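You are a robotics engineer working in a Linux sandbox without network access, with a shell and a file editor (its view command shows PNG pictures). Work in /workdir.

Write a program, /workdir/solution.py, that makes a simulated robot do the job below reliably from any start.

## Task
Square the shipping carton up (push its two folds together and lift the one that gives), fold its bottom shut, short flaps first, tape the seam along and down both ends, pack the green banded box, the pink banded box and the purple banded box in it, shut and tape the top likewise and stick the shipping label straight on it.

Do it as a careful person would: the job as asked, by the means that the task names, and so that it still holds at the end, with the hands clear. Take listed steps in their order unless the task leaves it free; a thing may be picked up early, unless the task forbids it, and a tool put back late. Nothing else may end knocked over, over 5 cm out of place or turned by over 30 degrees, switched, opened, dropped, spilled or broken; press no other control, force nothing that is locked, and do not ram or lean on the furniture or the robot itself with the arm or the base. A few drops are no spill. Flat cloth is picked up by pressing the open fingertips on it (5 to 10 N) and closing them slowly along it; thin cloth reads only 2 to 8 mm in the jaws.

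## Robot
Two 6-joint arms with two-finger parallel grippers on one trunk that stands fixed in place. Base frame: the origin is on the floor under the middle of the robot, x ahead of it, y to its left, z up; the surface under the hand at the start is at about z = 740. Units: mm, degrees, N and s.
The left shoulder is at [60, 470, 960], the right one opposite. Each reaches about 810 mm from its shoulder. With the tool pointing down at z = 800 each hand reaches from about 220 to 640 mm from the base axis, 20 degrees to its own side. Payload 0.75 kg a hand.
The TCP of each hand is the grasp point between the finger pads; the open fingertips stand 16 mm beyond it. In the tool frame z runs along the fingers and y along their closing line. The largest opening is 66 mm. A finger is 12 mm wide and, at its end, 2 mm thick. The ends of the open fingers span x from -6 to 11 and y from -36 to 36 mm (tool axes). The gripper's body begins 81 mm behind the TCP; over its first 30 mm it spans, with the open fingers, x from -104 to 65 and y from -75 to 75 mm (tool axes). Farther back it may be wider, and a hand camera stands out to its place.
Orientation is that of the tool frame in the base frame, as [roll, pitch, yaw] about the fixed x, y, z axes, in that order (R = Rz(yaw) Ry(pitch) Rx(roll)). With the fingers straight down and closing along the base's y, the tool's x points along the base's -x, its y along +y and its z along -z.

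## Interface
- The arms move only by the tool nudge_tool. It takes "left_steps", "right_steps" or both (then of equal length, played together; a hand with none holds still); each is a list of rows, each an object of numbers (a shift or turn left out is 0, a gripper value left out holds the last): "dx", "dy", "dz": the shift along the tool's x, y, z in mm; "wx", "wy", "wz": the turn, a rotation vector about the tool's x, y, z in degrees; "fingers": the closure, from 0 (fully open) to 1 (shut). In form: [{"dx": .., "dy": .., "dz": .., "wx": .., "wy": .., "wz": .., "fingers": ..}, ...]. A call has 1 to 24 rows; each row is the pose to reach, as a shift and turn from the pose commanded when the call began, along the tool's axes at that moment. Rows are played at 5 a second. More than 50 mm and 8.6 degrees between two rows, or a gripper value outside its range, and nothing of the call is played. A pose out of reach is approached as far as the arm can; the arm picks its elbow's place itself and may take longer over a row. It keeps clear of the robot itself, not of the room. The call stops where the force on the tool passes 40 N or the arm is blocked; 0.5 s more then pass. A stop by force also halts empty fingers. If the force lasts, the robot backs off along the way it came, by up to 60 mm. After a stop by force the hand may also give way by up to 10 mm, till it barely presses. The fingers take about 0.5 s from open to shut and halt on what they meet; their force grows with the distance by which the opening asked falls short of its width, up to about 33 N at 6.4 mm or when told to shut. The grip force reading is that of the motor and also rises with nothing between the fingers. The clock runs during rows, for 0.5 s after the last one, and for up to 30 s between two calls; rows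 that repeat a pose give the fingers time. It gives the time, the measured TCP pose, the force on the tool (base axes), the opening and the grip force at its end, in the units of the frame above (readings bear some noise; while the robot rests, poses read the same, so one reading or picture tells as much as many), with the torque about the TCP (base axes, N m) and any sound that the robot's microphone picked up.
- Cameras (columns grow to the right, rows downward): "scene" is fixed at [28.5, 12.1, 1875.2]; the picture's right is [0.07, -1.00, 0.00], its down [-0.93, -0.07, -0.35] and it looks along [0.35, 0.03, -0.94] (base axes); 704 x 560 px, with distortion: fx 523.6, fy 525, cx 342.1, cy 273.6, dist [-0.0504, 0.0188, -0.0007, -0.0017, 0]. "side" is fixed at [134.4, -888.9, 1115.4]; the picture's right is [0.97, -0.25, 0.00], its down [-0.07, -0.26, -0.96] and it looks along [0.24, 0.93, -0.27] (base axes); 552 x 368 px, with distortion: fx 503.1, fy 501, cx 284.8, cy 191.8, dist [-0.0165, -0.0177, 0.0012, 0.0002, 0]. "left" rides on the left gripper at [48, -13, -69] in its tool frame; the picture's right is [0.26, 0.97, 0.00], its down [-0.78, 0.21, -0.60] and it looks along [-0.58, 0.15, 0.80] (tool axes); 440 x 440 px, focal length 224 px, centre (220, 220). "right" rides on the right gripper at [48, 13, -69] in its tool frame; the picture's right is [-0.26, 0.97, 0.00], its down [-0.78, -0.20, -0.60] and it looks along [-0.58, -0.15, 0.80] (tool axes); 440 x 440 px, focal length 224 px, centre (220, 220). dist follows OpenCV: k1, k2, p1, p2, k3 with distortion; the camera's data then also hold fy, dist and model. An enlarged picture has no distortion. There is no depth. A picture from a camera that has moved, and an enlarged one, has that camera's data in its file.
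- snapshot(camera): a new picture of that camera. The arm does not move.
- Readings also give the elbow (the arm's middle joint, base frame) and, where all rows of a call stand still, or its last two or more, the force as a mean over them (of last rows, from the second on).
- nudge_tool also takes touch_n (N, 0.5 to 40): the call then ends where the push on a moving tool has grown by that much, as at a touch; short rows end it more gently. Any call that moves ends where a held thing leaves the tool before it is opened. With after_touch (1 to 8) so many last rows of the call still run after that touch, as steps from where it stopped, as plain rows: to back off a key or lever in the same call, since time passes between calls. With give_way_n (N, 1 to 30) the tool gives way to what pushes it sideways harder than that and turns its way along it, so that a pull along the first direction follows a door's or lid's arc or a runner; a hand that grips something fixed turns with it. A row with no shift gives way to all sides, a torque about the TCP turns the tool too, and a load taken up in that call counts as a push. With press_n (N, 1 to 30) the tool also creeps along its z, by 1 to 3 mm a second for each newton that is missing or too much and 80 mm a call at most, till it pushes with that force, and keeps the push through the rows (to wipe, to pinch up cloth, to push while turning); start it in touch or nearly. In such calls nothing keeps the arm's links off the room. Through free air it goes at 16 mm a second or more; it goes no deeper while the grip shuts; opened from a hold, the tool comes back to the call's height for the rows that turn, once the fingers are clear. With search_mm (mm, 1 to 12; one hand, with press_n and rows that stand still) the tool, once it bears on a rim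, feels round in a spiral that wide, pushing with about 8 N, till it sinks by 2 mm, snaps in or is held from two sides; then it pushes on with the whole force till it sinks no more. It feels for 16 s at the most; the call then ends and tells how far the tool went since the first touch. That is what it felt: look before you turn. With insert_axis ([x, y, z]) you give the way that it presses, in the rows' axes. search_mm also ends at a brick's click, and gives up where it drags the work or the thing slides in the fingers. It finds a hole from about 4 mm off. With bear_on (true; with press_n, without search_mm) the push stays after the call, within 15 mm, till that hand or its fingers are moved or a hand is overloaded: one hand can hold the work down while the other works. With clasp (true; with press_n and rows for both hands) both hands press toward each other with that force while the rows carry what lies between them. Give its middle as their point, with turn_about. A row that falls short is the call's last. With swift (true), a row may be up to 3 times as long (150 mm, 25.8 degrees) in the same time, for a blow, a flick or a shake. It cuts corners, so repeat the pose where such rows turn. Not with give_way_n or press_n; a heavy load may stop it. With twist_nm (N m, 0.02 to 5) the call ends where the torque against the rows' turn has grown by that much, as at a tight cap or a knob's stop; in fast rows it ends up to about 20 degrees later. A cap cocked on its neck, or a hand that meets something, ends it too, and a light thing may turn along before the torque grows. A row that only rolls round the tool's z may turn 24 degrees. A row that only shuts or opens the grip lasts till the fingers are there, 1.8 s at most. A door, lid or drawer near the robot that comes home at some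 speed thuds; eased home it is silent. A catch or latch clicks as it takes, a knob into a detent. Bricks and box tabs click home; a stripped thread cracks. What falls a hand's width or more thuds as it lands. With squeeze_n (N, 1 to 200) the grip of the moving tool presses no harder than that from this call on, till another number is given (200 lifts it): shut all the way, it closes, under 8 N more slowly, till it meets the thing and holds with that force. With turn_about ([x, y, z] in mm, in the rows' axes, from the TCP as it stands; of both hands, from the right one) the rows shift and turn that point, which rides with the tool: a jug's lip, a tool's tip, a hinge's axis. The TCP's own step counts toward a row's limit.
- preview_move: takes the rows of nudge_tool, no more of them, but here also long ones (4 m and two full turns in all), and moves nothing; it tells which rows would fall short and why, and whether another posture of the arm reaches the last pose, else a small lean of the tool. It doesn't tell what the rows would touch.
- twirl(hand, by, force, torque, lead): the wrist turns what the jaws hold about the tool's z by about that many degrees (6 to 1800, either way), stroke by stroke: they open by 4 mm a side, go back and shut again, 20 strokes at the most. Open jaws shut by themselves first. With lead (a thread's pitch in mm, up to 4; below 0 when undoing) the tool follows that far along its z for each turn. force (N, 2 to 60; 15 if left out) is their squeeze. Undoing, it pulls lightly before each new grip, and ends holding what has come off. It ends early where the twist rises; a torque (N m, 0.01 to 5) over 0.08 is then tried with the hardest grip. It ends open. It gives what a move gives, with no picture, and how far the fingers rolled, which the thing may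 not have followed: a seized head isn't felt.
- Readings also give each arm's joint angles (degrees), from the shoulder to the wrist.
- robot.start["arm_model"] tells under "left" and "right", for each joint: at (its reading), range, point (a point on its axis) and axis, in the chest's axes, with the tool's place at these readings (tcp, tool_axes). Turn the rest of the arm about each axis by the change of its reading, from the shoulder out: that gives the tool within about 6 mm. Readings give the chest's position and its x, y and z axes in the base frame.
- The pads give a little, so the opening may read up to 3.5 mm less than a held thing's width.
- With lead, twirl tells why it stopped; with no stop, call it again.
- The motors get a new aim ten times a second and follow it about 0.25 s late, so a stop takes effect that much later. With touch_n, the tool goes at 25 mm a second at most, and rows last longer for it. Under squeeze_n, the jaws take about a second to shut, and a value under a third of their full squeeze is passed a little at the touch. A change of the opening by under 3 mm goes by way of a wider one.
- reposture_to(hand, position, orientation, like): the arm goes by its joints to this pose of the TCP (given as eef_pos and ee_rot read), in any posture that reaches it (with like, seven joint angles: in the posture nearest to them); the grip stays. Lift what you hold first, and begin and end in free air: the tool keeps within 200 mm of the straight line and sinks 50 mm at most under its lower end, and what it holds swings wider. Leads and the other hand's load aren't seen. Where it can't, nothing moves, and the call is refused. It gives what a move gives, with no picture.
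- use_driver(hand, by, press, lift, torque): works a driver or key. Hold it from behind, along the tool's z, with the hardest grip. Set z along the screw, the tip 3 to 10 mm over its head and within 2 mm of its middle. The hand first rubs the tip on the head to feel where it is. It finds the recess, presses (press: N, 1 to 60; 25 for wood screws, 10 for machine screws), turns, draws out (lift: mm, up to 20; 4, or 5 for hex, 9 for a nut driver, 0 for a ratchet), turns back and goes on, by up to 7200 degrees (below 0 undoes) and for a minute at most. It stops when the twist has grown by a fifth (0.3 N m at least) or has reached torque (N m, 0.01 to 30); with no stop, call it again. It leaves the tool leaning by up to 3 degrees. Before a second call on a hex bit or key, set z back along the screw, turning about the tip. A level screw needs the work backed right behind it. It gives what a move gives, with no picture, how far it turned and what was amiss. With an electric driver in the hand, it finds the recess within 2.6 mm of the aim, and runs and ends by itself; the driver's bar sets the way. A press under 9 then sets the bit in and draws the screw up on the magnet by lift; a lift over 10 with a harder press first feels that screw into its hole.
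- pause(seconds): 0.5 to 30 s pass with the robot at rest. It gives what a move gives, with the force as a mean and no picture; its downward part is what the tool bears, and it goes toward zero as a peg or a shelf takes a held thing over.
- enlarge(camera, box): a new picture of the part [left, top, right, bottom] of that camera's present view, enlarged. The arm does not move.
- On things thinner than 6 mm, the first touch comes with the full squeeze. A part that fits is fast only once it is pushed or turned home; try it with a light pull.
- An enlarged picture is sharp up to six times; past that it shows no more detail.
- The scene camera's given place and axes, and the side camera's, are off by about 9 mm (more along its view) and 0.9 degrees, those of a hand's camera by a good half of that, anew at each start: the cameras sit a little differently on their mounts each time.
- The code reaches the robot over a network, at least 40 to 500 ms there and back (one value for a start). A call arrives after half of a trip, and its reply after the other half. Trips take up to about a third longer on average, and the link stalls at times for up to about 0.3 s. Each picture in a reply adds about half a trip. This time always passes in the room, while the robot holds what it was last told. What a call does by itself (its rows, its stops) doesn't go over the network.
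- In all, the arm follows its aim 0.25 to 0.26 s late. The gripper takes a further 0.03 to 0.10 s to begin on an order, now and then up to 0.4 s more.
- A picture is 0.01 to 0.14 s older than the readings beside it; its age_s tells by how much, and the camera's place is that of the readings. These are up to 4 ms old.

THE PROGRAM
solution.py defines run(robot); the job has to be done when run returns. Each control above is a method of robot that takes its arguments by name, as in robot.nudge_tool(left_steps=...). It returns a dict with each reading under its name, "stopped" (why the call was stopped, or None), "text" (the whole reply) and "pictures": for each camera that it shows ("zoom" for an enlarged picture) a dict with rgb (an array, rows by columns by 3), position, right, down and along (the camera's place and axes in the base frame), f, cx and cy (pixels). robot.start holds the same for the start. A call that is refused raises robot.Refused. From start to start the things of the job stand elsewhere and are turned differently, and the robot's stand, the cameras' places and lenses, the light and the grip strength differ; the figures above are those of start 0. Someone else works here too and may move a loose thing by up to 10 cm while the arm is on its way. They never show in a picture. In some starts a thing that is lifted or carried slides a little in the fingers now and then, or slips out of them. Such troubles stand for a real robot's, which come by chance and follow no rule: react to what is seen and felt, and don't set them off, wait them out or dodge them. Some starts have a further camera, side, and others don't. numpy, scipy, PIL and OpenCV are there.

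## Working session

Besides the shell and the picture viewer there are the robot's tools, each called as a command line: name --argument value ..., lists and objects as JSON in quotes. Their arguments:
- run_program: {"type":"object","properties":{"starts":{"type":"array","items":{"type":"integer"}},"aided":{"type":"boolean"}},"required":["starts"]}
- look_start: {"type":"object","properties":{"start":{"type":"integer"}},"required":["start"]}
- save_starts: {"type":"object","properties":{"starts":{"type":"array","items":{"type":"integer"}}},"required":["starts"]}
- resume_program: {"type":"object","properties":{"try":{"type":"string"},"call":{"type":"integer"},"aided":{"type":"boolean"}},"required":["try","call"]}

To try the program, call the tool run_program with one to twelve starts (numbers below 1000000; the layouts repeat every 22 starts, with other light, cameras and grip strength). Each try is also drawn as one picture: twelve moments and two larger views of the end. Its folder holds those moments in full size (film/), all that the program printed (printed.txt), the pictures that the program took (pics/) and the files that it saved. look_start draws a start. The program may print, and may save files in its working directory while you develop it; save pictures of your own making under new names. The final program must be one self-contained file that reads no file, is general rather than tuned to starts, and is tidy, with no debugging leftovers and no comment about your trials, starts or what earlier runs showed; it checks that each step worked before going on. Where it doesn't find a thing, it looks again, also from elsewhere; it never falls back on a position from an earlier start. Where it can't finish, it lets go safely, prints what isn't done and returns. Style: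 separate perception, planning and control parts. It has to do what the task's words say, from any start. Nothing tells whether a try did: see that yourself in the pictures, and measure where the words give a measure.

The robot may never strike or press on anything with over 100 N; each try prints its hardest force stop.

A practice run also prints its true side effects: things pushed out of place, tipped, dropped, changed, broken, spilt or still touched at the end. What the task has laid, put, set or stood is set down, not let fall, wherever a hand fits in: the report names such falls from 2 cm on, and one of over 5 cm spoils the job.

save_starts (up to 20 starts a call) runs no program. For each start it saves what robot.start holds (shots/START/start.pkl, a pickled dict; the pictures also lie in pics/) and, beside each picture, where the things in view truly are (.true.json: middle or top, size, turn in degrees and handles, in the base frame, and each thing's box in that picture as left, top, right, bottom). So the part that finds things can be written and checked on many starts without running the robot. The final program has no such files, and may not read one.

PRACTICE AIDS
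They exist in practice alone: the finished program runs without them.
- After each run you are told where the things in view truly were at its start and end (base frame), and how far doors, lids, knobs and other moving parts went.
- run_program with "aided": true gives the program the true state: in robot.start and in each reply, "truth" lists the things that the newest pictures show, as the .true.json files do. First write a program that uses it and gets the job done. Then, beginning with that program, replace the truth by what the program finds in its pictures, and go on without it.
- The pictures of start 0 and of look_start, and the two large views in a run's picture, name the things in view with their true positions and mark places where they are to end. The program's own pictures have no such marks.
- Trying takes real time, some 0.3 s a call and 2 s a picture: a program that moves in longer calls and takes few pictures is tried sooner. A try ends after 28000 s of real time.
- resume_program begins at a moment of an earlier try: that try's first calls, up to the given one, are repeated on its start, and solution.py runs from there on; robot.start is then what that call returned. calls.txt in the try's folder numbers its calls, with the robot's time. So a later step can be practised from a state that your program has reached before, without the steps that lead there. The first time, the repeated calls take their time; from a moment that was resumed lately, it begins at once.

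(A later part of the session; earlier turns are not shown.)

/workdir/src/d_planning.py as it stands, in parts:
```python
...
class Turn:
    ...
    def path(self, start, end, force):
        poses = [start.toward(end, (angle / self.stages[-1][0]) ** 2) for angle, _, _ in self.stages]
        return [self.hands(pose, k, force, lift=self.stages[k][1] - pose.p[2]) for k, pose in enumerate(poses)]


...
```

View /workdir/runs/075_start101/film.png

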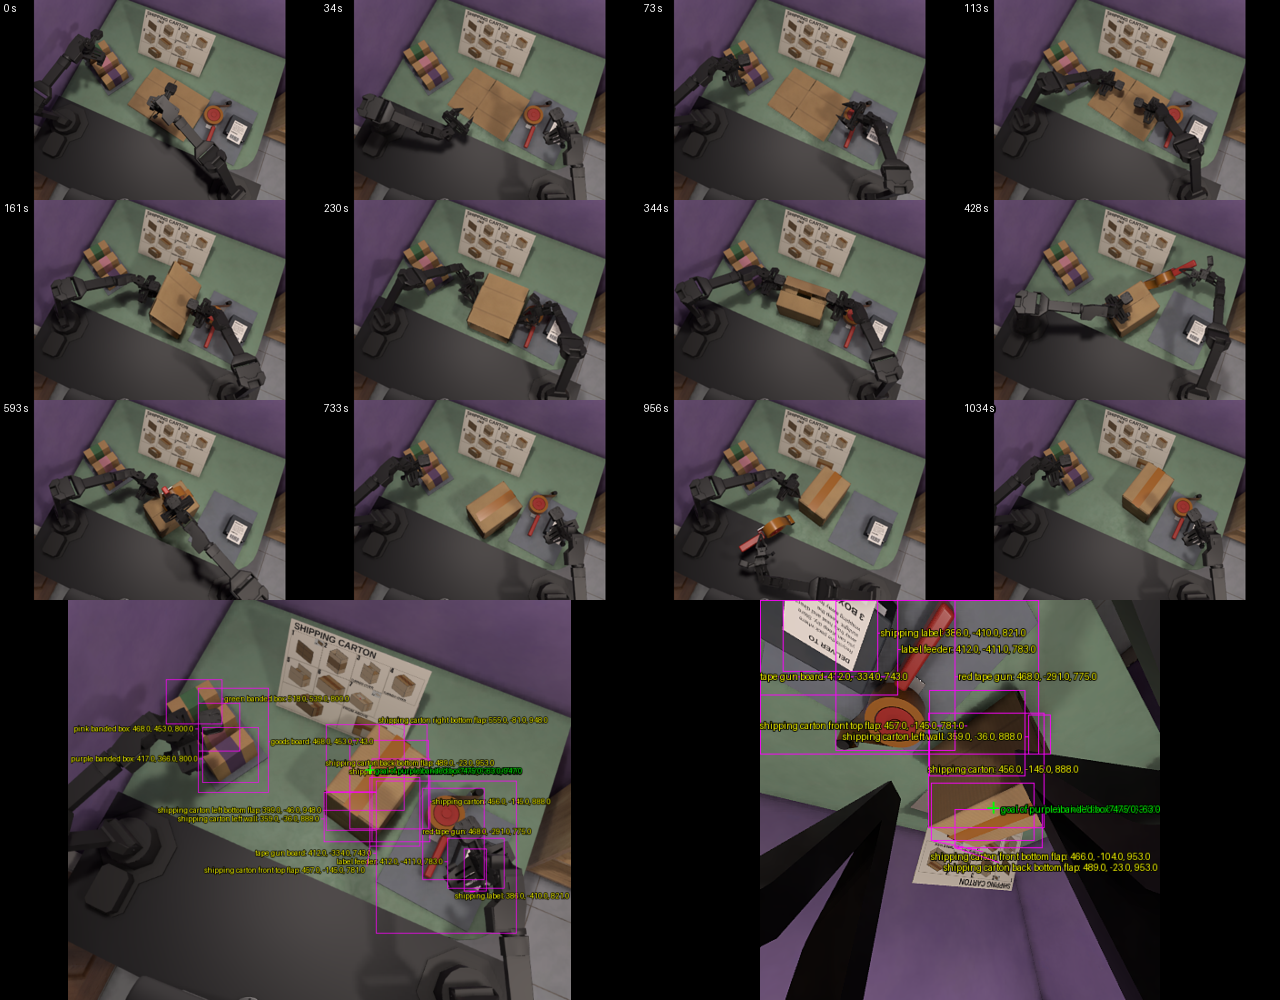

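```bash
cd /workdir && ls runs | tail -15 && ls runs/075_start102 && ls runs/075_start102/pics | tail -30
```

```text
074_start87
074_start88
074_start89
074_start90
075_start101
075_start102
075_start103
075_start104
075_start105
075_start106
075_start107
075_start108
075_start109
075_start110
075_start111
calls.txt
film
film.png
pics
printed.txt
solution.py
459_zoom.json
459_zoom.png
468_zoom.json
468_zoom.png
508_zoom.json
508_zoom.png
530_zoom.json
530_zoom.png
531_zoom.json
531_zoom.png
533_left.json
533_left.png
534_right.json
534_right.png
536_zoom.json
536_zoom.png
538_right.json
538_right.png
553_zoom.json
553_zoom.png
555_zoom.json
555_zoom.png
556_zoom.json
556_zoom.png
558_zoom.json
558_zoom.png
584_zoom.json
584_zoom.png
585_zoom.json
585_zoom.png
```

```bash
cd /workdir && ls runs/075_start102/film && python3 -c "
from PIL import Image
import glob
for f in sorted(glob.glob('runs/075_start102/film/*')): print(f, Image.open(f).size)
print(Image.open('runs/075_start102/film.png').size)
" && cat runs/075_start102/printed.txt && ls runs/075_start102/pics | grep png | tr '\n' ' '
```

```text
00_0s.png
01_48s.png
02_75s.png
03_127s.png
04_205s.png
05_260s.png
06_393s.png
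07_487s.png
08_675s.png
09_924s.png
10_1030s.png
11_1150s.png
runs/075_start102/film/00_0s.png (640, 400)
runs/075_start102/film/01_48s.png (640, 400)
runs/075_start102/film/02_75s.png (640, 400)
runs/075_start102/film/03_127s.png (640, 400)
runs/075_start102/film/04_205s.png (640, 400)
runs/075_start102/film/05_260s.png (640, 400)
runs/075_start102/film/06_393s.png (640, 400)
runs/075_start102/film/07_487s.png (640, 400)
runs/075_start102/film/08_675s.png (640, 400)
runs/075_start102/film/09_924s.png (640, 400)
runs/075_start102/film/10_1030s.png (640, 400)
runs/075_start102/film/11_1150s.png (640, 400)
(1280, 1000)
The carton is packed, taped and labelled.
000_left.png 000_right.png 000_scene.png 000_side.png 002_zoom.png 005_left.png 007_left.png 010_left.png 012_left.png 016_left.png 018_left.png 021_left.png 024_left.png 027_right.png 030_right.png 033_right.png 035_right.png 038_right.png 041_right.png 043_right.png 046_right.png 049_zoom.png 052_zoom.png 053_zoom.png 056_zoom.png 058_zoom.png 071_zoom.png 073_zoom.png 099_zoom.png 107_zoom.png 109_zoom.png 111_zoom.png 125_zoom.png 126_zoom.png 129_zoom.png 137_zoom.png 139_zoom.png 151_zoom.png 152_zoom.png 154_zoom.png 165_zoom.png 168_right.png 170_right.png 178_zoom.png 182_zoom.png 191_zoom.png 230_zoom.png 253_zoom.png 254_zoom.png 257_left.png 258_right.png 260_zoom.png 262_zoom.png 273_zoom.png 276_zoom.png 289_zoom.png 290_zoom.png 292_zoom.png 302_zoom.png 304_left.png 314_zoom.png 316_zoom.png 317_left.png 322_left.png 324_left.png 326_left.png 328_left.png 334_zoom.png 335_zoom.png 336_zoom.png 338_left.png 347_zoom.png 349_zoom.png 350_left.png 353_left.png 355_left.png 357_left.png 360_left.png 365_zoom.png 366_zoom.png 367_zoom.png 369_left.png 375_zoom.png 377_zoom.png 378_left.png 385_left.png 387_left.png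 389_left.png 391_left.png 396_zoom.png 397_zoom.png 398_zoom.png 400_zoom.png 427_zoom.png 428_zoom.png 430_zoom.png 443_zoom.png 446_right.png 448_right.png 456_zoom.png 459_zoom.png 468_zoom.png 508_zoom.png 530_zoom.png 531_zoom.png 533_left.png 534_right.png 536_zoom.png 538_right.png 553_zoom.png 555_zoom.png 556_zoom.png 558_zoom.png 584_zoom.png 585_zoom.png 
```

View /workdir/runs/075_start102/film.png

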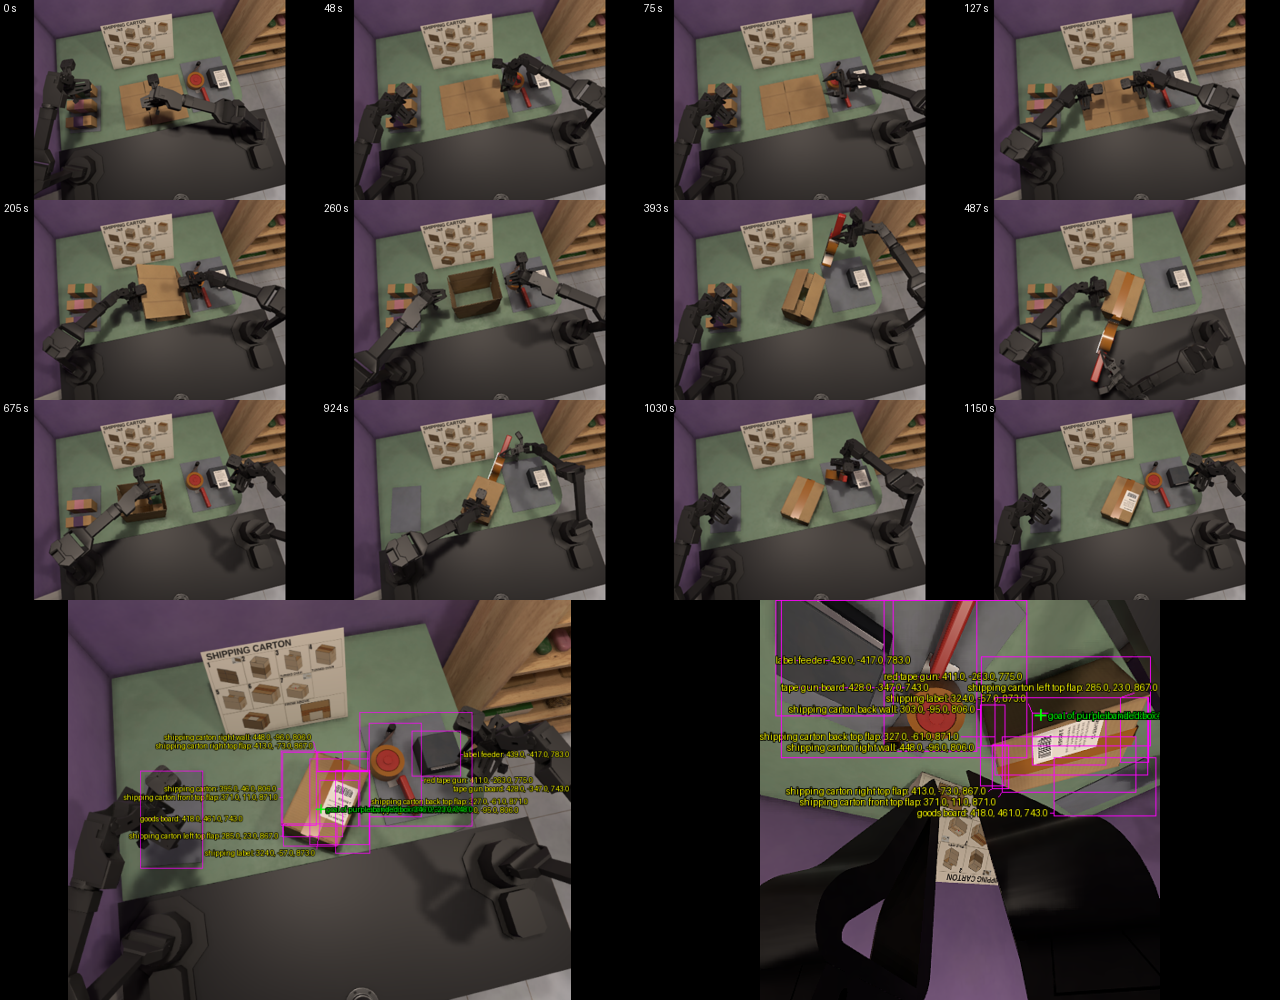

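```bash
cd /workdir && cat > tmp/ver.py <<'EOF'
import sys,glob,os,re
from PIL import Image, ImageDraw
def pics(d):
    return sorted(glob.glob(d+'/pics/*.png'))
def sheet(dirs,out,S=300):
    rows=[]
    for d in dirs:
        p=pics(d)
        names=[os.path.basename(x) for x in p]
        # tape checks: a left picture followed directly by a right one
        pairs=[(p[i],p[i+1]) for i in range(len(p)-1) if names[i].endswith('left.png') and names[i+1].endswith('right.png') and int(names[i][:3 if names[i][3]=='_' else 4])>100 and int(names[i+1].split('_')[0])-int(names[i].split('_')[0])==1]
        zs=[x for x in p if x.endswith('zoom.png')]
        row=[]
        if pairs: row+=list(pairs[0])
        if len(pairs)>1: row+=list(pairs[-1])
        row.append(zs[-1])
        rows.append((d,row))
    W=max(len(r) for _,r in rows)
    im=Image.new('RGB',(W*S,len(rows)*S))
    for j,(d,r) in enumerate(rows):
        for i,f in enumerate(r):
            a=Image.open(f).convert('RGB'); a.thumbnail((S,S),Image.LANCZOS)
            im.paste(a,(i*S,j*S))
            ImageDraw.Draw(im).text((i*S+3,j*S+3),d.split('start')[1]+' '+os.path.basename(f),fill=(255,255,0))
    im.save(out)
if __name__=='__main__':
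    sheet([glob.glob('runs/%s_start%s'%(sys.argv[1],s))[0] for s in sys.argv[3:]],sys.argv[2])
EOF
python3 tmp/ver.py 075 tmp/v1.png 102 103 104 105 106; python3 tmp/ver.py 075 tmp/v2.png 107 108 109 110 111
```

```text
(no output)
```

View /workdir/tmp/v1.png

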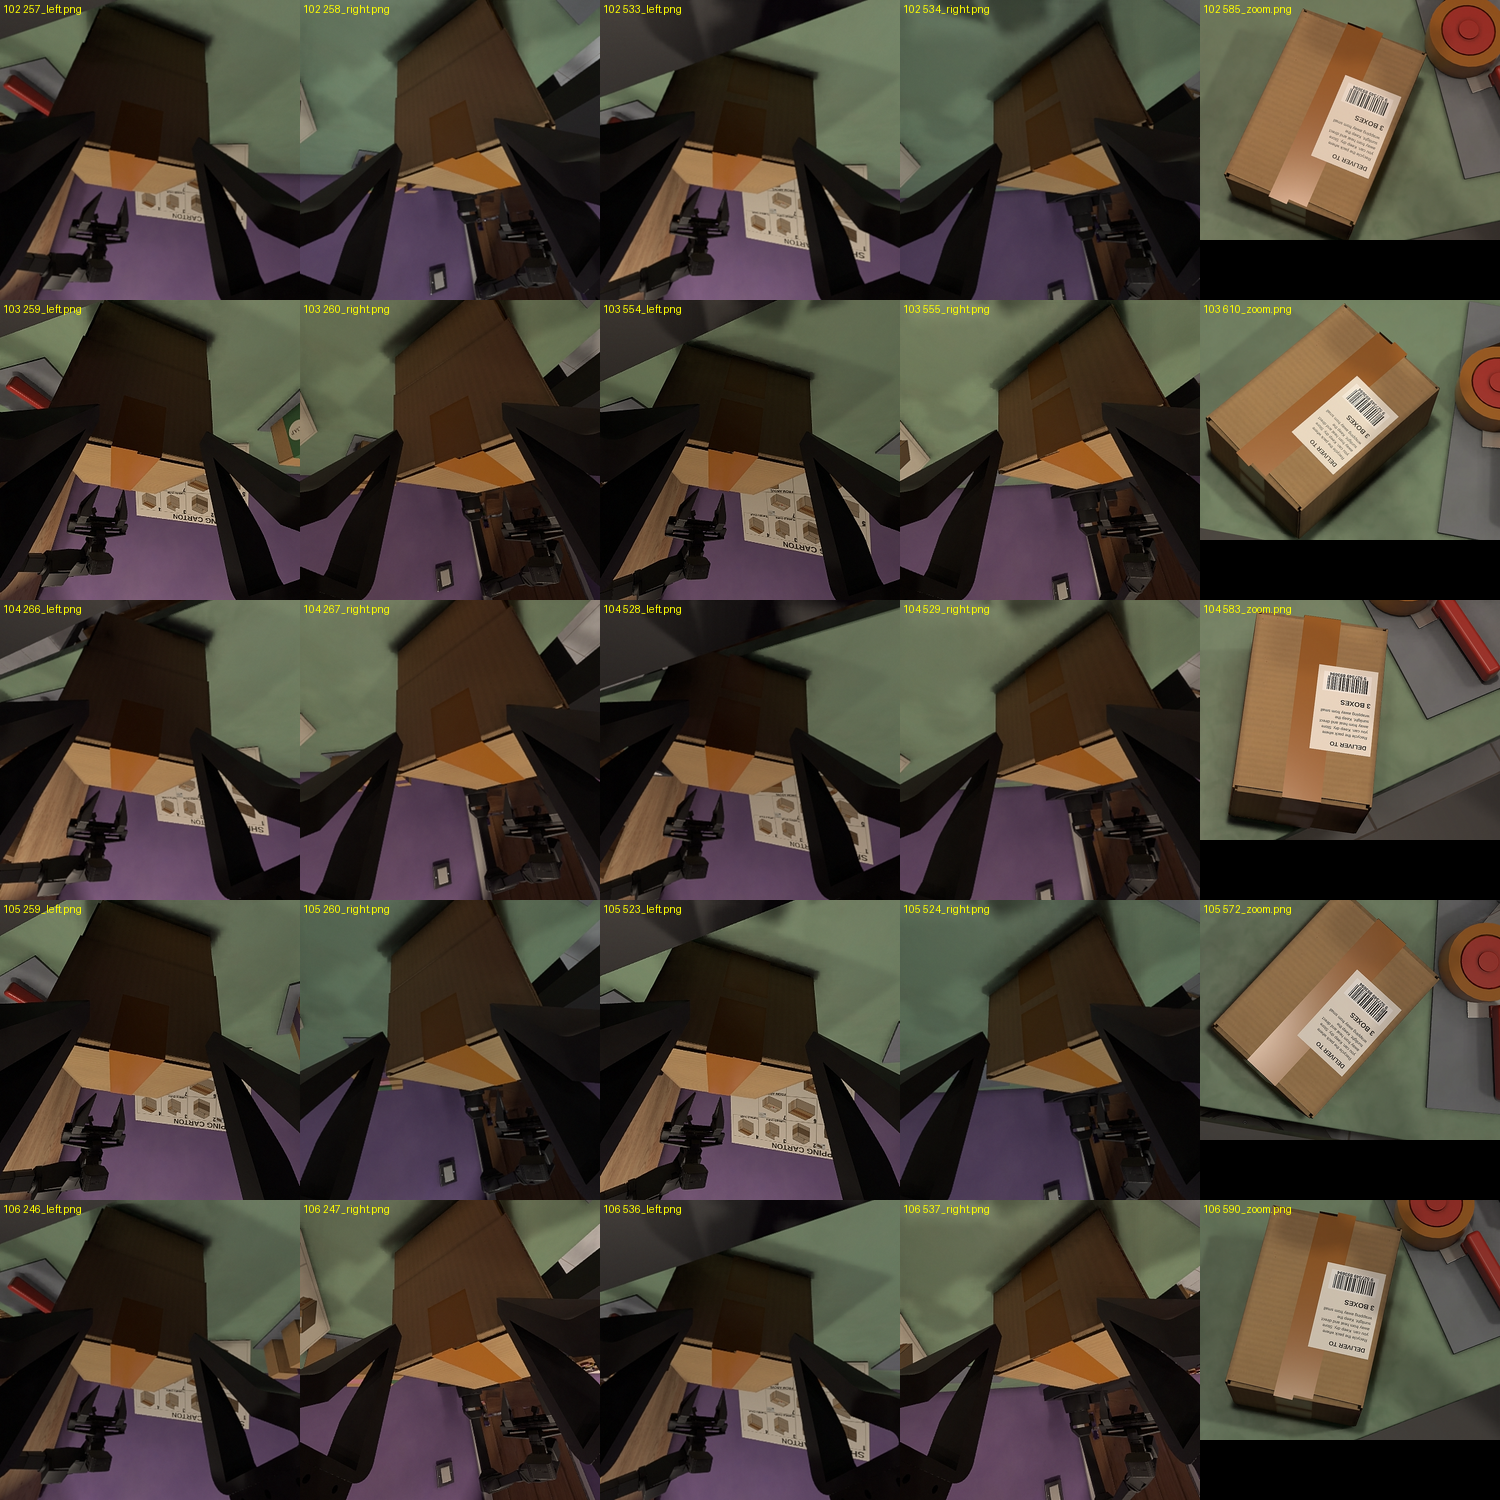

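View /workdir/tmp/v2.png

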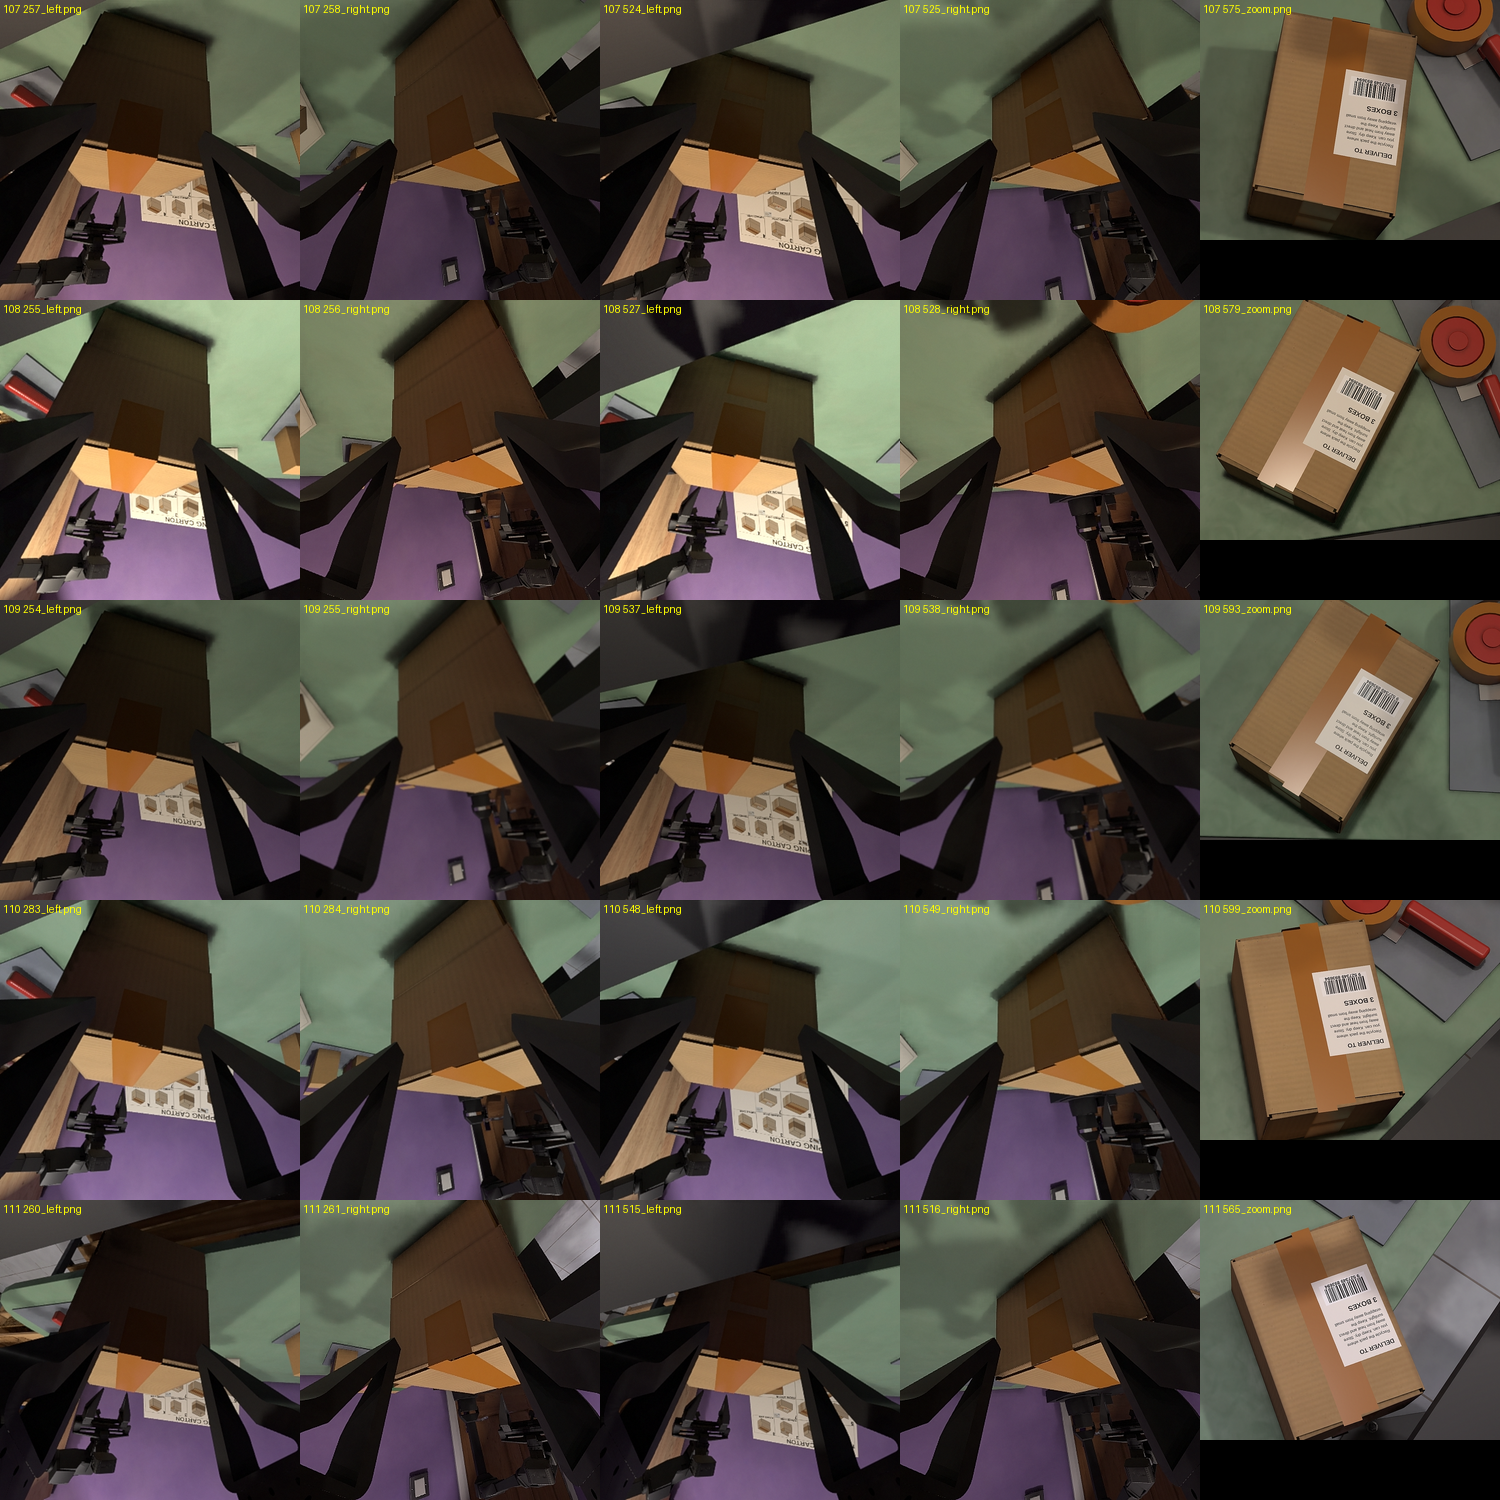

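```bash
cd /workdir; ls runs/075_start101/pics | grep png | tr '\n' ' '; echo; cat runs/075_start101/printed.txt; sed -n '170,260p' runs/075_start101/calls.txt | cut -c1-200
```

```text
000_left.png 000_right.png 000_scene.png 000_side.png 002_zoom.png 005_left.png 007_left.png 010_left.png 012_left.png 016_left.png 019_left.png 021_left.png 024_left.png 027_right.png 030_right.png 033_right.png 035_right.png 038_right.png 041_right.png 043_right.png 046_right.png 049_zoom.png 052_zoom.png 053_zoom.png 056_zoom.png 058_zoom.png 072_zoom.png 074_zoom.png 098_zoom.png 106_zoom.png 108_zoom.png 110_zoom.png 121_zoom.png 122_zoom.png 124_zoom.png 134_zoom.png 136_zoom.png 148_zoom.png 149_zoom.png 151_zoom.png 163_zoom.png 166_right.png 168_right.png 176_zoom.png 180_zoom.png 189_zoom.png 202_zoom.png 215_zoom.png 244_zoom.png 246_right.png 248_right.png 250_right.png 260_zoom.png 263_zoom.png 273_zoom.png 312_zoom.png 323_zoom.png 333_zoom.png 360_zoom.png 361_zoom.png 363_zoom.png 376_zoom.png 378_zoom.png 390_zoom.png 392_right.png 394_right.png 396_right.png 407_zoom.png 409_right.png 411_right.png 413_right.png 422_zoom.png 426_zoom.png 435_zoom.png 492_zoom.png 502_zoom.png 513_zoom.png 
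Setback: the tape does not take
Setback: the tape does not take
Setback: it slipped out of the fingers
Setback: the tape does not take
Stopped while taping the bottom: the tape does not take.
Not done: taping the bottom; turning the carton over; packing the green banded box; packing the pink banded box; packing the purple banded box; folding the top shut; taping the top; sticking the label on.
170 418.1 s nudge_tool
171 419.1 s nudge_tool
172 420.1 s nudge_tool
173 421.2 s nudge_tool
174 422.7 s nudge_tool
175 423.9 s nudge_tool
176 425.8 s nudge_tool
177 427.6 s nudge_tool
178 429.5 s nudge_tool
179 430.9 s nudge_tool
180 433.6 s nudge_tool
181 433.7 s enlarge
182 434.9 s nudge_tool
183 436.0 s nudge_tool
184 437.1 s nudge_tool
185 438.1 s nudge_tool
186 439.5 s nudge_tool
187 440.8 s nudge_tool
188 442.6 s nudge_tool
189 444.5 s nudge_tool
190 446.3 s nudge_tool
191 447.8 s nudge_tool
192 449.8 s nudge_tool
193 455.2 s nudge_tool
194 456.5 s nudge_tool
195 459.7 s nudge_tool
196 463.0 s nudge_tool
197 464.4 s nudge_tool
198 469.9 s nudge_tool
199 471.0 s nudge_tool
200 472.1 s nudge_tool
201 473.1 s nudge_tool
202 478.0 s nudge_tool
203 479.1 s nudge_tool
204 480.5 s nudge_tool
205 483.6 s nudge_tool
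206 487.1 s nudge_tool
207 492.8 s nudge_tool
208 492.9 s enlarge
209 498.4 s nudge_tool
210 498.5 s snapshot
211 500.9 s nudge_tool
212 501.1 s snapshot
213 503.5 s nudge_tool
214 503.6 s snapshot
215 504.8 s nudge_tool
216 505.9 s nudge_tool
217 506.9 s nudge_tool
218 507.9 s nudge_tool
219 509.6 s nudge_tool
220 511.0 s nudge_tool
221 516.1 s nudge_tool
222 518.8 s nudge_tool
223 518.9 s enlarge
224 522.9 s nudge_tool
225 526.0 s nudge_tool
226 526.1 s enlarge
227 527.5 s nudge_tool
228 528.5 s nudge_tool
229 529.6 s nudge_tool
230 532.6 s nudge_tool
231 534.3 s nudge_tool
232 535.2 s nudge_tool
233 538.9 s nudge_tool
234 539.8 s nudge_tool
235 539.9 s enlarge
236 541.2 s nudge_tool
237 542.2 s nudge_tool
238 543.3 s nudge_tool
239 544.3 s nudge_tool
240 545.6 s nudge_tool
241 546.4 s nudge_tool
242 548.3 s nudge_tool
243 550.2 s nudge_tool
244 552.0 s nudge_tool
245 557.0 s nudge_tool
246 562.5 s nudge_tool
247 566.4 s nudge_tool
248 568.0 s nudge_tool
249 568.9 s nudge_tool
250 570.3 s nudge_tool
251 571.8 s nudge_tool
252 573.2 s nudge_tool
253 578.5 s nudge_tool
254 581.0 s nudge_tool
255 581.8 s nudge_tool
256 582.7 s nudge_tool
257 584.6 s nudge_tool
258 586.5 s nudge_tool
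259 588.4 s nudge_tool
260 589.2 s nudge_tool
```

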